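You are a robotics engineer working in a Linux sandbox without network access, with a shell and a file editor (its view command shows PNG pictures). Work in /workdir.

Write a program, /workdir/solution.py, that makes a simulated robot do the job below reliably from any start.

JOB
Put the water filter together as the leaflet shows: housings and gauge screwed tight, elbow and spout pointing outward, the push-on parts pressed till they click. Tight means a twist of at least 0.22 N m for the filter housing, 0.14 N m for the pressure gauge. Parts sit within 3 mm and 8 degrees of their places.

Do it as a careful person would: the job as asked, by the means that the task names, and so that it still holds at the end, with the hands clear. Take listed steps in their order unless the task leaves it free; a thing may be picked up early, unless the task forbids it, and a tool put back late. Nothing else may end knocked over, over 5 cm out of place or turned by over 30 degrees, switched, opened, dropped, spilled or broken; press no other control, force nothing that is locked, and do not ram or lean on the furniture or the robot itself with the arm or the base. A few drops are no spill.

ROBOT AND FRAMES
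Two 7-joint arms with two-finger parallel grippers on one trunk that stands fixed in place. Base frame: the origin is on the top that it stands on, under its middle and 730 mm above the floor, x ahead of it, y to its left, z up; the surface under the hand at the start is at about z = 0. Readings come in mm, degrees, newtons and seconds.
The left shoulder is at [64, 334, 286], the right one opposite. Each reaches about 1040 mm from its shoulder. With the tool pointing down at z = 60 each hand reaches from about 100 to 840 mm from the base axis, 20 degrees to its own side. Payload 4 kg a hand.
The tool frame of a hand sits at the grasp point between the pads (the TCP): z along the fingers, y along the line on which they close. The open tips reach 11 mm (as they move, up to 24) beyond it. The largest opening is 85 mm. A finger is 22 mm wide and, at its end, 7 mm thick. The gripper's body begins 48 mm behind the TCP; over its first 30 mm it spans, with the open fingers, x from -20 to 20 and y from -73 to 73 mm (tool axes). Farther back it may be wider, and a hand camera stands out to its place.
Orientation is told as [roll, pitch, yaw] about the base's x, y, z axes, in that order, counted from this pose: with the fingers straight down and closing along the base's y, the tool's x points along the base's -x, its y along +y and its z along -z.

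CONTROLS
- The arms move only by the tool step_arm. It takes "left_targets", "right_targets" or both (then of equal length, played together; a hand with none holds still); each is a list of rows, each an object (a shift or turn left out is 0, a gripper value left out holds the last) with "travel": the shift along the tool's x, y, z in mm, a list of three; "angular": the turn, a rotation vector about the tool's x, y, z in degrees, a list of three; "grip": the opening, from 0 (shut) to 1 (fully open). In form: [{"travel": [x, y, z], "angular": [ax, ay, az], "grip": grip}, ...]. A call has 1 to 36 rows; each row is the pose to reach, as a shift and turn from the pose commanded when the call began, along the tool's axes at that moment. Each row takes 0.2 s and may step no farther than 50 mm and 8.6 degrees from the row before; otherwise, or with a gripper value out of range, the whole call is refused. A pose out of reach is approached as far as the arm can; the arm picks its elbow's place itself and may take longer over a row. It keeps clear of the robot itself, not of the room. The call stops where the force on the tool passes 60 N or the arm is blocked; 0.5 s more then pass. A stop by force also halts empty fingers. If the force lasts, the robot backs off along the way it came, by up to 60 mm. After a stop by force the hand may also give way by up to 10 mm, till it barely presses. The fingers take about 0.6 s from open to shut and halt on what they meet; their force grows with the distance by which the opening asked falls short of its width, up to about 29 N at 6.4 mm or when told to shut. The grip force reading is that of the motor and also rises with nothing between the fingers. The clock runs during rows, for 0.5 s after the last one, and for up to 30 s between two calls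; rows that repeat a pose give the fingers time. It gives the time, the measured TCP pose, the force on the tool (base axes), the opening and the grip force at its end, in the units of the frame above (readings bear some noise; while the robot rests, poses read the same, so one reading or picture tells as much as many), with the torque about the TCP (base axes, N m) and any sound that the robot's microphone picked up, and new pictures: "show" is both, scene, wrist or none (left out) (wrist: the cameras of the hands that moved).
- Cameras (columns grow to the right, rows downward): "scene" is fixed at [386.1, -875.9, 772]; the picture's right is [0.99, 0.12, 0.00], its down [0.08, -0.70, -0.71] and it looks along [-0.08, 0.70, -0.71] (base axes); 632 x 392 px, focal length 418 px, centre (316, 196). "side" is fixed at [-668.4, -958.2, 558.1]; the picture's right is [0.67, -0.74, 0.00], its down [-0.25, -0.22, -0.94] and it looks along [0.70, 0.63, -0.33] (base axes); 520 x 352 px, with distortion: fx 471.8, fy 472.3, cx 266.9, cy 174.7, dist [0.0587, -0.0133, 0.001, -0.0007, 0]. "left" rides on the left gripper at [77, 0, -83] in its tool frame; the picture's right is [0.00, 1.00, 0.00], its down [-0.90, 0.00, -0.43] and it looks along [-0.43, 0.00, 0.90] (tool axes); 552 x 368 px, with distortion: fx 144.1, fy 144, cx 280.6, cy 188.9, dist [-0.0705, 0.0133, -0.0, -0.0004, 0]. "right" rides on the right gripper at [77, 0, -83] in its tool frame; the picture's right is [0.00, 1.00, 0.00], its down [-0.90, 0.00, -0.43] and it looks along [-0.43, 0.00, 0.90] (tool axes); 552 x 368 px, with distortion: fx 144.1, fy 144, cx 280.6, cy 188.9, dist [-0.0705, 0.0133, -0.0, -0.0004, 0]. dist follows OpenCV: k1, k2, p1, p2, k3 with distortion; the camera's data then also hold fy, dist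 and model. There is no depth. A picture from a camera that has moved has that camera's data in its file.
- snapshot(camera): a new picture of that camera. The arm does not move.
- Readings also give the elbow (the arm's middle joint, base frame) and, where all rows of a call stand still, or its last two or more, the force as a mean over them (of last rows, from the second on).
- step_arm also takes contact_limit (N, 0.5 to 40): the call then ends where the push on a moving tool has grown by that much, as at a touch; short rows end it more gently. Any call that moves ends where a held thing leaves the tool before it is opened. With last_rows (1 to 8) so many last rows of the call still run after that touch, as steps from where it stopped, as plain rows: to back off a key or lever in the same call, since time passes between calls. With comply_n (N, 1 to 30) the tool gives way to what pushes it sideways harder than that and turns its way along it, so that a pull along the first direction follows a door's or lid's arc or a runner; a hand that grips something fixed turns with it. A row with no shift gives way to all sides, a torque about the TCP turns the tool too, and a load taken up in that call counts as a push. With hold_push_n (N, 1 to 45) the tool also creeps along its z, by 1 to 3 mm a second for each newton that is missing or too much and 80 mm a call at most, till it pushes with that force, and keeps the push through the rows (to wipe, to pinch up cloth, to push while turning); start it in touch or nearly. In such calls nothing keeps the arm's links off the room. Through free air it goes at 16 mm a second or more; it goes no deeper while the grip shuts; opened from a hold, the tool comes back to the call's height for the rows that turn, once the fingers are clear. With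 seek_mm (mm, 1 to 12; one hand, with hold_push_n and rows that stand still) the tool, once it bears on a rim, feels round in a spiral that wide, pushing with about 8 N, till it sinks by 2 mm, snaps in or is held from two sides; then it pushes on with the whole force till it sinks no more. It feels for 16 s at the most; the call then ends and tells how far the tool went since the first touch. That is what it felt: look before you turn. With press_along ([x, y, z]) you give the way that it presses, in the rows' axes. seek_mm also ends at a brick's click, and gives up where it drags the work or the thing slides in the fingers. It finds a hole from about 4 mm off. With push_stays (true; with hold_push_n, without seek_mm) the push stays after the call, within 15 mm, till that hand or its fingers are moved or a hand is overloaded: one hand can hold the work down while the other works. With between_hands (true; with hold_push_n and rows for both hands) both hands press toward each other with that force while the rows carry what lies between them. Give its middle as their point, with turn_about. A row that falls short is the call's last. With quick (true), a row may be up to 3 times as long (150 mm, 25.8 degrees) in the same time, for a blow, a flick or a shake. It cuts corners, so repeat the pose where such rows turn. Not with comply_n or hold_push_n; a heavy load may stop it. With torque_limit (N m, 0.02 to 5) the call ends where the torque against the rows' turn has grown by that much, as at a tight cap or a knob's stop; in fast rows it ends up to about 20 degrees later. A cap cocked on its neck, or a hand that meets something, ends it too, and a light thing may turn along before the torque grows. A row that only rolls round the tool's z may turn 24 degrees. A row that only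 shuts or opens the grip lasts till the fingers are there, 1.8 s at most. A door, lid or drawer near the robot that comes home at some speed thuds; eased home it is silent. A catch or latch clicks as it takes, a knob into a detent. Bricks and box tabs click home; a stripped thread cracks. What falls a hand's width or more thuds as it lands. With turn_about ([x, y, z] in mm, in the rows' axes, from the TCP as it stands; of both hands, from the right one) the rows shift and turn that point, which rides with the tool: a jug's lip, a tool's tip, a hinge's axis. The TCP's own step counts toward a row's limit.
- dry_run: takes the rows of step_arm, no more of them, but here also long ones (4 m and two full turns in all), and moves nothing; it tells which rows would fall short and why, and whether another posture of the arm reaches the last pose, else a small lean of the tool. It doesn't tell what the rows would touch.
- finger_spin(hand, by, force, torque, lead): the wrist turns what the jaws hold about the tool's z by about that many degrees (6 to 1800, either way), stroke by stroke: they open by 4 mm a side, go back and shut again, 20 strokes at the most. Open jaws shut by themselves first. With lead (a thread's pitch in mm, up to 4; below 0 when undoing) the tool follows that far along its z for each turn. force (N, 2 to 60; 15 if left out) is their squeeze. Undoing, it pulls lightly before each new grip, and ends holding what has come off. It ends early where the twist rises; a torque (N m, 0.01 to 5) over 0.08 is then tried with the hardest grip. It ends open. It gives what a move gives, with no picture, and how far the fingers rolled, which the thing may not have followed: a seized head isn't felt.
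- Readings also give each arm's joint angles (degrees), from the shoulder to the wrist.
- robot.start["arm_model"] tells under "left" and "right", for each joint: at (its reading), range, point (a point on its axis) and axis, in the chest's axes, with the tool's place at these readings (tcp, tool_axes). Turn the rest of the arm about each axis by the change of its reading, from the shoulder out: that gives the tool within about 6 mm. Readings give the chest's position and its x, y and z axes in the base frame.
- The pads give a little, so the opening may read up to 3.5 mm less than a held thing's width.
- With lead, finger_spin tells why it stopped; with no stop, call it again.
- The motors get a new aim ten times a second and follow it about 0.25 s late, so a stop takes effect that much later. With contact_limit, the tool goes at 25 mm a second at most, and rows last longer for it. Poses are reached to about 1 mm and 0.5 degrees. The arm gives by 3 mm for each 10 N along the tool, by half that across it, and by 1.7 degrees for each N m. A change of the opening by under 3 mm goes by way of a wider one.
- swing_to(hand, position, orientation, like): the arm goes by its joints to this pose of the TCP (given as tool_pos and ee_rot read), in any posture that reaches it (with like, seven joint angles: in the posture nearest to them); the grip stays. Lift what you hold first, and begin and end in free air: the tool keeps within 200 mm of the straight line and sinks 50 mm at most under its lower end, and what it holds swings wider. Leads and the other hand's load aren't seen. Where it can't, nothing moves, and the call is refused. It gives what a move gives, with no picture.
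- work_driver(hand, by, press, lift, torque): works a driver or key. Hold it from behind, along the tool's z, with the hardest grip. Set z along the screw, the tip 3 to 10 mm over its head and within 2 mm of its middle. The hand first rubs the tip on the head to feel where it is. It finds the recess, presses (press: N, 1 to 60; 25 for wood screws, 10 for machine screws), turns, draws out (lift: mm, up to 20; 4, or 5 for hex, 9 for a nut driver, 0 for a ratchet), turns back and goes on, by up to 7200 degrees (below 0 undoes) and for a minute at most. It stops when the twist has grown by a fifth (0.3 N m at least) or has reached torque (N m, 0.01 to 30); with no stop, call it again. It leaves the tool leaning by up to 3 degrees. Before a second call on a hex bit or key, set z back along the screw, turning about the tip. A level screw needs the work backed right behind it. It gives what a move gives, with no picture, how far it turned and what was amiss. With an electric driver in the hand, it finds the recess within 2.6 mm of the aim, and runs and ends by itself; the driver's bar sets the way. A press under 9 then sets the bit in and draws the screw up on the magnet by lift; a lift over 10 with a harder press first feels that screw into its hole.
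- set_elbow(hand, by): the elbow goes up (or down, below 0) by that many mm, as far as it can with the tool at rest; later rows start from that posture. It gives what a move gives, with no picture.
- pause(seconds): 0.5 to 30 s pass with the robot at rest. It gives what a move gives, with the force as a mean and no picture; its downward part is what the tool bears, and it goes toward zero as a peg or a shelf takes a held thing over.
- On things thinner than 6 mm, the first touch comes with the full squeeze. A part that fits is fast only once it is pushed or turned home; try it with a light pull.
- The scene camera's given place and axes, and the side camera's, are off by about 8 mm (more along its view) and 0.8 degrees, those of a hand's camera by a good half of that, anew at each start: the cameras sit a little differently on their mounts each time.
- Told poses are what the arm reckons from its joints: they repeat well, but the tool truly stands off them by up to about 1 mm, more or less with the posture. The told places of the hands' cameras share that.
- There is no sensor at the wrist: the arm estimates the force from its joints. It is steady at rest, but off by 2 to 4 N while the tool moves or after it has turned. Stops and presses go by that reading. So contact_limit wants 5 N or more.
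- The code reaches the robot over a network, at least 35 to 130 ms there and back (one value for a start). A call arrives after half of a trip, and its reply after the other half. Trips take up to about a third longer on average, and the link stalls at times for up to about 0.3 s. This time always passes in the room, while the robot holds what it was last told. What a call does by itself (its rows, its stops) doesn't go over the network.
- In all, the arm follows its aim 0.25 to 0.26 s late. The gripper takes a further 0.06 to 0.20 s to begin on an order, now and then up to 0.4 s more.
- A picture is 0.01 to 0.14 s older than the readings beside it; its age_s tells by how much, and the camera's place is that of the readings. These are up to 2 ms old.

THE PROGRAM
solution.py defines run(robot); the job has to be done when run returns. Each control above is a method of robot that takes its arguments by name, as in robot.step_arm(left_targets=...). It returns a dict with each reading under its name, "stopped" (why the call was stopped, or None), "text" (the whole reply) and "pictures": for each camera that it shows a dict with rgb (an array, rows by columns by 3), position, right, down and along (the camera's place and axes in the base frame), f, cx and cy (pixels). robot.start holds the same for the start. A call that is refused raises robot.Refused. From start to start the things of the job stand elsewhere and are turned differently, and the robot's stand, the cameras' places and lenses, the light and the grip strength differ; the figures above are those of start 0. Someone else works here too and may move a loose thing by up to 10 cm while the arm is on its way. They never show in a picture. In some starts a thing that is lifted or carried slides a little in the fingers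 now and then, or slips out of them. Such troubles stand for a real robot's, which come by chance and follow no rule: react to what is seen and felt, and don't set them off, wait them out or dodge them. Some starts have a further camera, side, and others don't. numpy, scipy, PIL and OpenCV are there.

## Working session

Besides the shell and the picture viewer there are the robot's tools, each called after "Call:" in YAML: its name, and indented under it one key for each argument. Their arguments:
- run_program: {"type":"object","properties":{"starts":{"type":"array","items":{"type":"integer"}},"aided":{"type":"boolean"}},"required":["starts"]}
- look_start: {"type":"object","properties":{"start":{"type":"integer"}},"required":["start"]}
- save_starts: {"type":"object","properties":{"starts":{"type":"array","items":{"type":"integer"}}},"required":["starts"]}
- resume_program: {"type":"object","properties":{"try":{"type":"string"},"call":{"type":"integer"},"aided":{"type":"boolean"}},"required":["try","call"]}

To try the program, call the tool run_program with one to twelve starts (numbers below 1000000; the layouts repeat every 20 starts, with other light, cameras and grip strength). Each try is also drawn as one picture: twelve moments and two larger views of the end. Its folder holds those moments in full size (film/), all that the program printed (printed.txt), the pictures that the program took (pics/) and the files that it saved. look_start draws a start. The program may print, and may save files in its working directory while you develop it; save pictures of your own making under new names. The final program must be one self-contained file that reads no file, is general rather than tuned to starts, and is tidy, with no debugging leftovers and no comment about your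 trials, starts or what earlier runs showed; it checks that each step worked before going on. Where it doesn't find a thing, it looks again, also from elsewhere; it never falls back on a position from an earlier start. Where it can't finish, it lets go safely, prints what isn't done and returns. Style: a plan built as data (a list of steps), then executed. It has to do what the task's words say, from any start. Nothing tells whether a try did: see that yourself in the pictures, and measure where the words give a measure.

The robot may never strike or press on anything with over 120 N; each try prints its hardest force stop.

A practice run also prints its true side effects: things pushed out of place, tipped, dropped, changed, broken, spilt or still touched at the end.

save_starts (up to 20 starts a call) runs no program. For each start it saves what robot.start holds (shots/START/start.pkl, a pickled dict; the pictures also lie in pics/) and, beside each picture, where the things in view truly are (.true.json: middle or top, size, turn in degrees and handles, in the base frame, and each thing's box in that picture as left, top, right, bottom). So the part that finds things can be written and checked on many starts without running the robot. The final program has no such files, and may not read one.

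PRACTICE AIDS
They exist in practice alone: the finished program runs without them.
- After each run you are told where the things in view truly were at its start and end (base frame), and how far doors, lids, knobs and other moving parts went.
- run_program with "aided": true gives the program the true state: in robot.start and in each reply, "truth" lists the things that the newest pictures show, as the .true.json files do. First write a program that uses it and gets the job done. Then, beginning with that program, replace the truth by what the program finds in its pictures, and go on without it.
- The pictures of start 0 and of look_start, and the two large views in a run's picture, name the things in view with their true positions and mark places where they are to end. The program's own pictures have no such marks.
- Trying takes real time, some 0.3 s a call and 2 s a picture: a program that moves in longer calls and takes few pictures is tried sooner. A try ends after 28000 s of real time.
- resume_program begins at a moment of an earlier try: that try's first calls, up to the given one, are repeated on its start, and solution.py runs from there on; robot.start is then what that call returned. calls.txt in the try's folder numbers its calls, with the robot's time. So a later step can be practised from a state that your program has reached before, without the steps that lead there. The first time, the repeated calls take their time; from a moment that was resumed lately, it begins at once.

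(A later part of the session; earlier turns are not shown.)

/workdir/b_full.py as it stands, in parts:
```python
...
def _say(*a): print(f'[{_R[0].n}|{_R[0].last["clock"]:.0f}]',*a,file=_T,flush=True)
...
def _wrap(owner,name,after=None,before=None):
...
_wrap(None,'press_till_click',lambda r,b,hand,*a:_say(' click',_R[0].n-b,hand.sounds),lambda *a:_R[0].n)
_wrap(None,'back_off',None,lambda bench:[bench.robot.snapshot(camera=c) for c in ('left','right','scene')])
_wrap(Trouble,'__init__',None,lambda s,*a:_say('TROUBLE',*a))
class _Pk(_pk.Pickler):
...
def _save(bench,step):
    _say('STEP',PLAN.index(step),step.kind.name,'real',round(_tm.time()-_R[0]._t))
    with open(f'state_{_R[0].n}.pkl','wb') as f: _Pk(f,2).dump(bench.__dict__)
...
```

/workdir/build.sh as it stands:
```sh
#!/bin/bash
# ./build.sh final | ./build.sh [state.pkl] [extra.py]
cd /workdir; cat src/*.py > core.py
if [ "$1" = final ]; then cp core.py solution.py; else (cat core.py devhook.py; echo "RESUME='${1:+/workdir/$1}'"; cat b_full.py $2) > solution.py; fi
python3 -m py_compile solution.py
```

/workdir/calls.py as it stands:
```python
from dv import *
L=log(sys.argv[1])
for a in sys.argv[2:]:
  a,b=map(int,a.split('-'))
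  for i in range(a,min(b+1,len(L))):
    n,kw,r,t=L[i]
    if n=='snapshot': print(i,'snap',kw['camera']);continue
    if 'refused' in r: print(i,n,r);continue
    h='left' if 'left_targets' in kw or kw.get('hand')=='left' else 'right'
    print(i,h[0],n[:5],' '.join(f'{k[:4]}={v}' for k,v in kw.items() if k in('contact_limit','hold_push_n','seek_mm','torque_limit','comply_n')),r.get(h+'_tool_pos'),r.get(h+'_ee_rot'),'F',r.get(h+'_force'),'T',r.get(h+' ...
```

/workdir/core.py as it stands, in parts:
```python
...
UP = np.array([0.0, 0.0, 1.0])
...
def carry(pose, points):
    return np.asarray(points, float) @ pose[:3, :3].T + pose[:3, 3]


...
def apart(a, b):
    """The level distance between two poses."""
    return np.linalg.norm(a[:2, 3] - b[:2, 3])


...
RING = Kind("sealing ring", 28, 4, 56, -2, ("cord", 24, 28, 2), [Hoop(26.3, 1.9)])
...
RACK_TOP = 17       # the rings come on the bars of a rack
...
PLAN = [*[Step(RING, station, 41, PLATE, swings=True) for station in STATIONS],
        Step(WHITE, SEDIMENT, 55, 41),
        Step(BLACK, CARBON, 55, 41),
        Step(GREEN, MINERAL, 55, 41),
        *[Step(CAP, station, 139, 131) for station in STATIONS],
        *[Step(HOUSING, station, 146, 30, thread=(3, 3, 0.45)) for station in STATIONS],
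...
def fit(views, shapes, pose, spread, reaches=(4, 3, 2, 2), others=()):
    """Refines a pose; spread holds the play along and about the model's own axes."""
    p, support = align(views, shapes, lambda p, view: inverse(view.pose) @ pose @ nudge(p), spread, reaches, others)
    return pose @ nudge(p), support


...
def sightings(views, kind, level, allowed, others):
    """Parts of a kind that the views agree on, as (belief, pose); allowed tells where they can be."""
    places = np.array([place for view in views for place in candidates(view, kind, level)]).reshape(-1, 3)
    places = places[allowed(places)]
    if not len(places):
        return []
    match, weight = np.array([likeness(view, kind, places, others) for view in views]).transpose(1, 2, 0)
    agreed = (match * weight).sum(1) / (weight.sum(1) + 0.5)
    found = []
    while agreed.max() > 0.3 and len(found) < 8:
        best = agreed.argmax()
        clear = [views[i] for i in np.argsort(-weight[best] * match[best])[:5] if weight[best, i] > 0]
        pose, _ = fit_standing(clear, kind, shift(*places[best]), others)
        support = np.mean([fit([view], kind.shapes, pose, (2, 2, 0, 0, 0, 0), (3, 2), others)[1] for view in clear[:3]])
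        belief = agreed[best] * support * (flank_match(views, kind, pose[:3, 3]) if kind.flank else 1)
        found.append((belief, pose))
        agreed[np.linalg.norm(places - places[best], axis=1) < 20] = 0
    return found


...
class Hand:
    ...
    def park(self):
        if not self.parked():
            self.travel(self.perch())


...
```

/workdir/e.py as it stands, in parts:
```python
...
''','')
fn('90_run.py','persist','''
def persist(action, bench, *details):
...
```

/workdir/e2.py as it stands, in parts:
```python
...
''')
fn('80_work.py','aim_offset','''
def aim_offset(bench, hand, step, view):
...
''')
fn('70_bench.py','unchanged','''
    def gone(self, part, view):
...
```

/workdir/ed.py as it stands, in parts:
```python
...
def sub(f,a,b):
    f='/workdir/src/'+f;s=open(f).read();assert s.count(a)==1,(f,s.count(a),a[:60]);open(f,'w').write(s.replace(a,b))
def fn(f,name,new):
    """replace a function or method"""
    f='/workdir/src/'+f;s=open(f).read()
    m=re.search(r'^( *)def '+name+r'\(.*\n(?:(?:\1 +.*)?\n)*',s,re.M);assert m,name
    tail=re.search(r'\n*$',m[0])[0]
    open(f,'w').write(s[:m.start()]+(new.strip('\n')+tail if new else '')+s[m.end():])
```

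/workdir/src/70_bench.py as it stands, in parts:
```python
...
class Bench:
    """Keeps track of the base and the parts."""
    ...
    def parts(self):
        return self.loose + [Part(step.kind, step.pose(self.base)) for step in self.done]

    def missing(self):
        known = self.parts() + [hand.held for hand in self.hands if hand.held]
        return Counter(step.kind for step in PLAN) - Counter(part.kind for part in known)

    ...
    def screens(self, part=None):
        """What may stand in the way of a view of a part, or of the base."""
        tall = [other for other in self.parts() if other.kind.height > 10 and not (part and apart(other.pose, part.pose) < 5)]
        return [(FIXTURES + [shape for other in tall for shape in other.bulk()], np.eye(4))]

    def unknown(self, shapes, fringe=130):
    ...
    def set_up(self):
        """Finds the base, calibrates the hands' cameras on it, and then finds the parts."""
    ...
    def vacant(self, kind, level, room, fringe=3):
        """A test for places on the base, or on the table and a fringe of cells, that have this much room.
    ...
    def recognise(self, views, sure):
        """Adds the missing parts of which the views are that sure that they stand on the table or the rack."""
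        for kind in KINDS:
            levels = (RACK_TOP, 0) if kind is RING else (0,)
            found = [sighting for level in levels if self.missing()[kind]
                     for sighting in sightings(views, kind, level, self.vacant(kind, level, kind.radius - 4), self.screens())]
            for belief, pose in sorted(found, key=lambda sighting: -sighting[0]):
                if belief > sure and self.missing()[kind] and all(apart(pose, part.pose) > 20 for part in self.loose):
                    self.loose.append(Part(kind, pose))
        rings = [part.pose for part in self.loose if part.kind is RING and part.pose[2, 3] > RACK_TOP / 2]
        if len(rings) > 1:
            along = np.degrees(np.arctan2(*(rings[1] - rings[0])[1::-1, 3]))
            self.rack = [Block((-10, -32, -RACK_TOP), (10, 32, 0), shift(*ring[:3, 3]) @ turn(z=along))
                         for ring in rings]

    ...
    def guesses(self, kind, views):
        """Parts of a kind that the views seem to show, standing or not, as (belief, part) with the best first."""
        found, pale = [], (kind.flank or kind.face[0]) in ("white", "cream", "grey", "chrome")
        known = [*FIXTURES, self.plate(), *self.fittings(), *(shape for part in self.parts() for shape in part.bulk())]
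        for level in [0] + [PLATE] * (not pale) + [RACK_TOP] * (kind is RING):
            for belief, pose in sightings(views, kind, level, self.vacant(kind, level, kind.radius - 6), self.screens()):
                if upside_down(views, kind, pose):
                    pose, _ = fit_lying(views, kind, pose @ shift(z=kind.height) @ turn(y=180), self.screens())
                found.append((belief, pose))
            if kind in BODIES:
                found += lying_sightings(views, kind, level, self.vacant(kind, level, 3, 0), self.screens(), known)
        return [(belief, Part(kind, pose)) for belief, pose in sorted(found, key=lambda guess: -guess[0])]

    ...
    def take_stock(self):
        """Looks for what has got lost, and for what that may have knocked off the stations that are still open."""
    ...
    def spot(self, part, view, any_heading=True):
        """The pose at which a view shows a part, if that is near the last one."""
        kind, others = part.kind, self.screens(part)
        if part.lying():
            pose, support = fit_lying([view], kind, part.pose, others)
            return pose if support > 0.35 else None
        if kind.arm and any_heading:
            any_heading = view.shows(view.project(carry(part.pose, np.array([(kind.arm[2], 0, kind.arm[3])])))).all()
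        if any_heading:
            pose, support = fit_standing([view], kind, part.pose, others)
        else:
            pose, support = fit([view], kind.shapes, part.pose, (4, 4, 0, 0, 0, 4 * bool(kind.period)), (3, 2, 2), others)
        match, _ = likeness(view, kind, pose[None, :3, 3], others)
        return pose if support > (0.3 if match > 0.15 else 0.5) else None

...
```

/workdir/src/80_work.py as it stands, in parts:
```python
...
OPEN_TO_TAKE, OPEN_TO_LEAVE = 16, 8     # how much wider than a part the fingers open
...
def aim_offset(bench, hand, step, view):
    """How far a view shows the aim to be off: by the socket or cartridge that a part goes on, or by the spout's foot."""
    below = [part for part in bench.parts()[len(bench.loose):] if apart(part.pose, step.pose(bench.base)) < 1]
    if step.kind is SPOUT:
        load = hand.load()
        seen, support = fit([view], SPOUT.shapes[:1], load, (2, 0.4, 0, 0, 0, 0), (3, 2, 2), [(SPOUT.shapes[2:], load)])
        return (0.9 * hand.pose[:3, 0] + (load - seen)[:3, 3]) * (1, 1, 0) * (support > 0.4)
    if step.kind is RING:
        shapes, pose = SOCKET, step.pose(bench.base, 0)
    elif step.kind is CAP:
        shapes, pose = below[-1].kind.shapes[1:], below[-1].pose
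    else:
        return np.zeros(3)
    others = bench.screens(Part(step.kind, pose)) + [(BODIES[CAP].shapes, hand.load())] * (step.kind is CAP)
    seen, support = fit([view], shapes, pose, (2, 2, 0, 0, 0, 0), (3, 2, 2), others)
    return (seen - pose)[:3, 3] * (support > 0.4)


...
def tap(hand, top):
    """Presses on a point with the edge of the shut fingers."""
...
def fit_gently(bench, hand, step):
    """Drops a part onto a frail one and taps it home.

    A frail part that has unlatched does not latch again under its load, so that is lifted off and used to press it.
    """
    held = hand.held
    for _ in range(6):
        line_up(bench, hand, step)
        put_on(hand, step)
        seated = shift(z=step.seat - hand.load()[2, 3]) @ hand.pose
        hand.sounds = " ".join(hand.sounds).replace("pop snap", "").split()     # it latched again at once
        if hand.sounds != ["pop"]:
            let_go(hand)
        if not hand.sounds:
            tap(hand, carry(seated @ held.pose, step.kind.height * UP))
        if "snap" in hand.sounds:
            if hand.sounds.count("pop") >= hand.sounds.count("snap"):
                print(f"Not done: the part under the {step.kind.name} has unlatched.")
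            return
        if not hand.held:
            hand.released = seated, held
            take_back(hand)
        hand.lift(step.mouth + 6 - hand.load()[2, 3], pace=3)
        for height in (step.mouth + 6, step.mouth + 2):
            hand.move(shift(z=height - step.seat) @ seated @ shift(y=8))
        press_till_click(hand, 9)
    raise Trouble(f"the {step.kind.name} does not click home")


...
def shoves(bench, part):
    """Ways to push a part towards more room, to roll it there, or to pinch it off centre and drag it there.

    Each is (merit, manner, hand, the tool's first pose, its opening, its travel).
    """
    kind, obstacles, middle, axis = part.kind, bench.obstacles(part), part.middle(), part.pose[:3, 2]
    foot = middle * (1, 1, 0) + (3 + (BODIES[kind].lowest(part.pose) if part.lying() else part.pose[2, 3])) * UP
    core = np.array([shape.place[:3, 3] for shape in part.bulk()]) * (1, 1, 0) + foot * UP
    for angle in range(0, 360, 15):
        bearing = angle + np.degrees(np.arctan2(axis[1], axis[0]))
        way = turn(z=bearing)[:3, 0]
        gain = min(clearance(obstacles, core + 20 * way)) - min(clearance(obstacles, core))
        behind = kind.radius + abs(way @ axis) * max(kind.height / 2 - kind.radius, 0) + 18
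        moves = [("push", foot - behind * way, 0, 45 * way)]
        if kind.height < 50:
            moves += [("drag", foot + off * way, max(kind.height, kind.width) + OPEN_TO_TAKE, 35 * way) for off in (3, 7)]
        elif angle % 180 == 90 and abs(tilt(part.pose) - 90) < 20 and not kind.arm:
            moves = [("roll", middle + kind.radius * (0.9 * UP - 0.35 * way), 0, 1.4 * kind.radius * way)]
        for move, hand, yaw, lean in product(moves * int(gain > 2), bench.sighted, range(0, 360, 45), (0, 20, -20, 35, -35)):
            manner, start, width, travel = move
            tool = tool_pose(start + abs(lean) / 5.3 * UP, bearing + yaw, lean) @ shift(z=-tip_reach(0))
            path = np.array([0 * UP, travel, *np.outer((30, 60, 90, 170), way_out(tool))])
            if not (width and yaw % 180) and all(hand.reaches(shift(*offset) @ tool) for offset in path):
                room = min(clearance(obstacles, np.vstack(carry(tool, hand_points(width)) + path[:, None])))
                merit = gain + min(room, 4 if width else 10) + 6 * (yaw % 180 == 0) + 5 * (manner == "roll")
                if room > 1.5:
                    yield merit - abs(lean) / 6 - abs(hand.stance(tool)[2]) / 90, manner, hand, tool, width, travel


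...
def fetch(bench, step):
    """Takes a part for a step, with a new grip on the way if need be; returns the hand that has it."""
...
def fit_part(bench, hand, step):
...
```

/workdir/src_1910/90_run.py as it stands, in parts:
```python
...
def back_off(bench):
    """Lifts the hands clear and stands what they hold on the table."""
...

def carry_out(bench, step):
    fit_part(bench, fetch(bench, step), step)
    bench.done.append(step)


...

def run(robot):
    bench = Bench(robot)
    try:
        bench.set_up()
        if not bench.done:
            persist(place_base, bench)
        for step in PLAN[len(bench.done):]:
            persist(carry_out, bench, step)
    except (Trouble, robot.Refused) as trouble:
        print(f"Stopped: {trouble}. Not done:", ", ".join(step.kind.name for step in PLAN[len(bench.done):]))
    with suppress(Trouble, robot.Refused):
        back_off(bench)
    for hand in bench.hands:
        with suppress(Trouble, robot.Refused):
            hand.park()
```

```bash
cd /workdir && cat > e3.py <<'E'
from ed import *
sub('70_bench.py','''        tall = [other for other in self.parts() if other.kind.height > 10 and not (part and apart(other.pose, part.pose) < 5)]
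''','''        tall = [other for other in self.parts()
                if other.kind.height > 10 and not (part and apart(other.pose, part.pose) < 5)]
''')
sub('70_bench.py','''            levels = (RACK_TOP, 0) if kind is RING else (0,)
            found = [sighting for level in levels if self.missing()[kind]
                     for sighting in sightings(views, kind, level, self.vacant(kind, level, kind.radius - 4), self.screens())]
''','''            found = []
            for level in ([RACK_TOP] * (kind is RING) + [0]) * (kind in self.missing()):
                found += sightings(views, kind, level, self.vacant(kind, level, kind.radius - 4), self.screens())
''')
sub('70_bench.py','''            for belief, pose in sightings(views, kind, level, self.vacant(kind, level, kind.radius - 6), self.screens()):
''','''            vacant = self.vacant(kind, level, kind.radius - 6)
            for belief, pose in sightings(views, kind, level, vacant, self.screens()):
''')
sub('70_bench.py','''            pose, support = fit([view], kind.shapes, part.pose, (4, 4, 0, 0, 0, 4 * bool(kind.period)), (3, 2, 2), others)
''','''            spread = (4, 4, 0, 0, 0, 4 * bool(kind.period))
            pose, support = fit([view], kind.shapes, part.pose, spread, (3, 2, 2), others)
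''')
sub('80_work.py','''"""How far a view shows the aim to be off: by the socket or cartridge that a part goes on, or by the spout's foot."""''','''"""How far a view shows the aim to be off, by what a part goes on or by the spout's far-off foot."""''')
sub('80_work.py','''            moves += [("drag", foot + off * way, max(kind.height, kind.width) + OPEN_TO_TAKE, 35 * way) for off in (3, 7)]
''','''            width = max(kind.height, kind.width) + OPEN_TO_TAKE
            moves += [("drag", foot + off * way, width, 35 * way) for off in (3, 7)]
''')
sub('80_work.py','''        for move, hand, yaw, lean in product(moves * int(gain > 2), bench.sighted, range(0, 360, 45), (0, 20, -20, 35, -35)):
''','''        for move, hand, yaw, lean in product(moves, bench.sighted, range(0, 360, 45), (0, 20, -20, 35, -35)):
''')
sub('80_work.py','''        behind = kind.radius + abs(way @ axis)''','''        if gain <= 2:
            continue
        behind = kind.radius + abs(way @ axis)''')
sub('80_work.py','''        if not hand.sounds:
            tap(hand, carry(seated @ held.pose, step.kind.height * UP))
''','''        for _ in range(2):
            if hand.sounds.count("pop") == hand.sounds.count("snap"):
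                tap(hand, carry(seated @ held.pose, step.kind.height * UP))
''')
sub('70_bench.py','''    def missing(self):
''','''    def to_do(self):
        return [step for step in PLAN if step not in self.done]

    def missing(self):
''')
fn('90_run.py','carry_out','''
def do_next_step(bench):
    step = bench.to_do()[0]
    fit_part(bench, fetch(bench, step), step)
    bench.done.append(step)
''')
fn('90_run.py','persist','''
def persist(action, bench):
    """Tries an action up to eight times, and takes stock in between."""
    for attempt in range(8):
        try:
            back_off(bench)
            if attempt:
                bench.take_stock()
            action(bench)
            return
        except (Trouble, bench.robot.Refused) as trouble:
            if isinstance(trouble, DeadEnd) or attempt == 7:
                raise
''')
fn('90_run.py','run','''
def run(robot):
    bench = Bench(robot)
    try:
        bench.set_up()
        persist(place_base, bench)
        while bench.to_do():
            persist(do_next_step, bench)
    except (Trouble, robot.Refused) as trouble:
        print(f"Stopped: {trouble}. Not done:", ", ".join(step.kind.name for step in bench.to_do()))
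    with suppress(Trouble, robot.Refused):
        back_off(bench)
    for hand in bench.hands:
        with suppress(Trouble, robot.Refused):
            hand.park()
''')
E
python3 e3.py; sed -n 1,22p b_full.py | cut -c1-200; sed -n 32,100p b_full.py | cut -c1-220; cat t40.py
```

```text
import copy as _cp, os as _os, traceback as _tb
np.set_printoptions(suppress=True,precision=1,linewidth=200)
_T=open('trace.txt','w');_R=[None];_N=[0]
def _say(*a): print(f'[{_R[0].n}|{_R[0].last["clock"]:.0f}]',*a,file=_T,flush=True)
def _six(M): return np.r_[M[:3,3],rotation_vector(M)]
def _p(M): return np.r_[M[:3,3],heading(M)]
def _wrap(owner,name,after=None,before=None):
    f=getattr(owner,name) if owner else globals()[name]
    def g(*a,**k):
        b=before(*a,**k) if before else None
        r=f(*a,**k)
        if after: after(r,b,*a,**k)
        return r
    if owner: setattr(owner,name,g)
    else: globals()[name]=g
_A=[];_Lk=[]
_wrap(None,'align',lambda r,b,*a,**k:_A.append(r))
_wrap(None,'likeness',lambda r,b,*a,**k:_Lk.append(r[0][0]))
_wrap(None,'choose',lambda r,b,bench,step:_say('CHOOSE',PLAN.index(step),step.kind.name,_d(r[0])[1:],r[1] and (r[1].hand.side,'lean',r[1].lean,'tw',round(r[1].twist),'yaw',round(r[2])),'via',None if r
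_wrap(Bench,'follow',lambda r,b,s,part,view,*a:_say(' follow',r,_p(part.pose)-b,'sup %.2f like %.2f'%(_A[-1][1],_Lk[-1])),lambda s,part,view,*a:_p(part.pose))
_wrap(Bench,'follow_base',lambda r,b,s,*a:_say(' base',r,_p(s.base)-b,'sup %.2f'%_A[-1][1]),lambda s,*a:_p(s.base))
_wrap(Bench,'find_again',None,lambda s,parts,*a:_say(' LOST',[(p.kind.name,_p(p.pose)) for p in parts],'sup %.2f like %.2f'%(_A[-1][1],_Lk[-1])))
class _Pk(_pk.Pickler):
    def persistent_id(s,o):
        if isinstance(o,Proxy): return ('robot',)
        if isinstance(o,Kind) and o in KINDS: return ('kind',KINDS.index(o))
        if isinstance(o,Step): return ('step',PLAN.index(o))
        if isinstance(o,type) and globals().get(o.__name__) is o and o.__name__!='Counter': return ('cls',o.__name__)
class _Up(_pk.Unpickler):
    def persistent_load(s,p): return _R[0] if p[0]=='robot' else KINDS[p[1]] if p[0]=='kind' else PLAN[p[1]] if p[0]=='step' else globals()[p[1]]
def _save(bench,step):
    _say('STEP',PLAN.index(step),step.kind.name,'real',round(_tm.time()-_R[0]._t))
    with open(f'state_{_R[0].n}.pkl','wb') as f: _Pk(f,2).dump(bench.__dict__)
_wrap(None,'carry_out',None,_save)
_run=run
def run(robot):
    global PLAN,RESUME
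    _R[0]=robot=Proxy(robot)
    if RESUME:
        now=robot.pause(seconds=0.5);xy=None
        if 'resume.pkl' in RESUME:
            _,RESUME,_N[0],xy=min(_pk.load(open(RESUME,'rb')),key=lambda t:np.linalg.norm(t[0]-np.r_[now['left_tool_pos'],now['right_tool_pos']]))
        st=_pk.load(open(_os.path.dirname(RESUME)+'/log.pkl','rb'))[2]
        if 'arm_model' not in st: st=_pk.load(open('/workdir/shots/0/start.pkl','rb'))
        robot.start={**st,**{k:v for k,v in now.items() if k!='pictures'}}
        def set_up(s):
            s.__dict__.update(_Up(open(RESUME,'rb')).load())
            for h in s.hands: h.sounds=[];h.note(robot.start);h.__dict__.setdefault('in_vain',[]);h.__dict__.setdefault('last_held',shift(*xy) if xy else h.pose)
        Bench.set_up=set_up
    try: _run(robot)
    except Exception: print(_tb.format_exc()[-350:])
    print('real',round(_tm.time()-robot._t))
_wrap(None,'screw_tight',lambda r,b,hand,*a:_say(' tight',r,hand.sounds))
_wrap(None,'ease_over',lambda r,b,hand,*a:_say(' ease',(_R[0].n-b+1)//3,'z %.1f'%hand.load()[2,3]),lambda *a:_R[0].n)

def _d(p): return (p.kind.name.split()[-1],*p.middle().round().astype(int).tolist(),round(tilt(p.pose)))
_wrap(Bench,'survey',lambda r,b,s,views:_say("SURVEY",len(views),'missing',[k.name for k in s.missing()],[_d(p)[:3] for p in s.loose]))
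_wrap(Bench,'search',lambda r,b,s,kind,views,*a:_say("SEARCH",kind.name,len(views),[_d(p) for p in s.loose if p not in b]),lambda s,*a:list(s.loose))
_wrap(Bench,'guesses',lambda r,b,s,kind,views:_say(" guess",len(views),[('%.2f'%f,*_d(p)[1:]) for f,p in r[:3]]))
_wrap(None,'aim_offset',lambda r,b,*a:r.any() and _say(' top',r,'sup %.2f'%_A[-1][1]))
_wrap(Bench,'look_further',lambda r,b,s,v,*a:_say(' look',_p(v[-1].holder)))
_wrap(None,'stand_down',lambda r,b,bench,hand,pose:_say(' stood',_d(Part(hand.released[1].kind,hand.released[0]@hand.released[1].pose))))

_wrap(None,'base_goal',lambda r,b,bench:_say('GOAL',(r-bench.base)[:2,3]))
_wrap(None,'move_aside',lambda r,b,*a:_say('ASIDE',b,r),lambda bench,part,*a:_d(part))
_wrap(None,'shove',lambda r,b,bench,part:_say('ROLL',b,r,_d(part)),lambda bench,part:_d(part))
_wrap(None,'place_base',None,lambda bench:_save(bench,PLAN[0]))

def _count(r,b,*a):
    _N[0]-=1
    if _N[0]==0: raise DeadEnd('enough')
_wrap(None,'carry_out',_count)
# smoke test: replay a logged run through the dev build
from dv import *
import os,importlib.util
L=log(sys.argv[1]);os.makedirs('tmp/rp',exist_ok=True);os.chdir('tmp/rp')
spec=importlib.util.spec_from_file_location('solution','/workdir/solution.py');m=importlib.util.module_from_spec(spec);sys.modules['solution']=m;spec.loader.exec_module(m)
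r=Replay(L,int(sys.argv[2]));m.run(r);print(r.n)
```

```bash
cd /workdir && python3 - <<'E'
s=open('b_full.py').read()
s=s.replace("_wrap(None,'carry_out',None,_save)","_wrap(None,'do_next_step',None,lambda bench:_save(bench,bench.to_do()[0]))")
s=s[:s.index('def _count')]+"_wrap(Bench,'take_stock',lambda r,b,s:_say('STOCK',b,len(s.done),[k.name for k in s.missing()]),lambda s:len(s.done))\n"
s=s.replace("_wrap(None,'back_off',None,lambda bench:[bench.robot.snapshot(camera=c) for c in ('left','right','scene')])\n","_wrap(Bench,'take_stock',None,lambda bench:bench.robot.snapshot(camera='scene'))\n")
open('b_full.py','w').write(s)
E
cat devhook.py | cut -c1-200; ./build.sh "" && timeout 500 python3 t40.py 035_start81 60 | tail; awk 'length>120{print FILENAME": "FNR}' src/*.py; python3 -m pyflakes core.py; df -h /workdir | tail -1
```

```text
import pickle as _pk, time as _tm
class Proxy:
    def __init__(s,robot):
        s._r=robot; s.start=robot.start; s.Refused=robot.Refused; s._f=open('log.pkl','wb'); s._t=_tm.time(); s._put('start',{},robot.start); s.last=robot.start; s.n=0
    def _put(s,name,kw,r):
        r=dict(r)
        if r.get('pictures'): r['pictures']={k:dict(p,rgb=cv2.imencode('.png',np.asarray(p['rgb']))[1]) for k,p in r['pictures'].items()}
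        _pk.dump((name,kw,r,_tm.time()-s._t),s._f); s._f.flush()
    def __getattr__(s,name):
        def f(**kw):
            s.n+=1
            try: r=getattr(s._r,name)(**kw)
            except s.Refused as e:
                print('REF',s.n,name,str(e)[:60]); s._put(name,kw,dict(refused=str(e))); raise
            s._put(name,kw,r)
            if 'clock' in r: s.last=r
            if name=='swing_to':
                dq=np.array(r[kw['hand']+'_joint angles'])-kw['like']
                if r['stopped']: print('  swing',s.n,r['stopped'][20:55])
            return r
        return f
  File "/workdir/solution.py", line 2306, in f
    try: r=getattr(s._r,name)(**kw)
           ~~~~~~~~~~~~~~~~~~^^^^^^
  File "/workdir/dv.py", line 84, in f
    if s.n>s.end or s.L[s.n][0]!=name: raise s.End()
                                       ^^^^^^^^^^^^^
dv.Replay.End

real 49
21
/dev/vda        252G   16G   66G  19% /
python3.13: No module named pyflakes
```

```bash
cd /workdir && python3 calls.py 035_start81 17-24 | cut -c1-120; cat tmp/rp/trace.txt | cut -c1-200; head -8 runs/035_start81/trace.txt | cut -c1-200; timeout 500 python3 t40.py 036_start100 80 | tail -3;  tail -3 tmp/rp/trace.txt | cut -c1-200
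```

```text
17 l swing  [289.9, 100.3, 194.6] [-0.1, -0.2, -115.2] F [-1.3, -1.2, 1.6] T 0.21 w 85.3  
18 snap left
19 l swing  [269.9, -229.9, 317.0] [-0.2, 0.0, 89.8] F [-1.6, 1.3, 1.3] T -0.04 w 85.3  
20 snap left
21 snap left
22 snap right
23 snap scene
24 snap left
[20|83]  look [ 269.9 -229.9  317.   -90.2]
[20|83] SURVEY 9 missing [] [('housing', 474, 69), ('housing', 314, -210), ('housing', 426, -392), ('cap', 297, 362), ('cap', 506, 168), ('cap', 73, 444), ('cartridge', 362, 276), ('cartridge', 363, 4
[20|83] STEP 0 sealing ring real 30
[20|83] GOAL [0. 0.]
[20|83] STEP 0 sealing ring real 42
[20|83] CHOOSE 0 sealing ring (211, 286, 19, 0) ('right', 'lean', -8, 'tw', 0, 'yaw', -220) via None
[20|83]  look [ 269.9 -229.9  317.   -90.2]
[20|83] SURVEY 9 missing [] [('housing', 474, 69), ('housing', 314, -210), ('housing', 426, -392), ('cap', 297, 362), ('cap', 506, 168), ('cap', 73, 444), ('cartridge', 362, 276), ('cartridge', 363, 4
[23|83] STEP 0 sealing ring real 194
[23|83] GOAL [0. 0.]
[26|83] STEP 0 sealing ring real 247
[26|83] CHOOSE 0 sealing ring (211, 286, 19, 0) ('right', 'lean', -8, 'tw', 0, 'yaw', -220) via None
[33|123]  follow True [ 0.3 -0.5  0.   0. ] sup 0.98 like 0.91
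[35|125]  follow True [0.8 0.4 0.  0. ] sup 0.91 like 0.99

real 51
25
[24|104] GOAL [0. 0.]
[24|104] STEP 0 sealing ring real 41
[24|104] CHOOSE 0 sealing ring (207, 76, 19, 0) ('left', 'lean', 0, 'tw', 0, 'yaw', -40) via None
```

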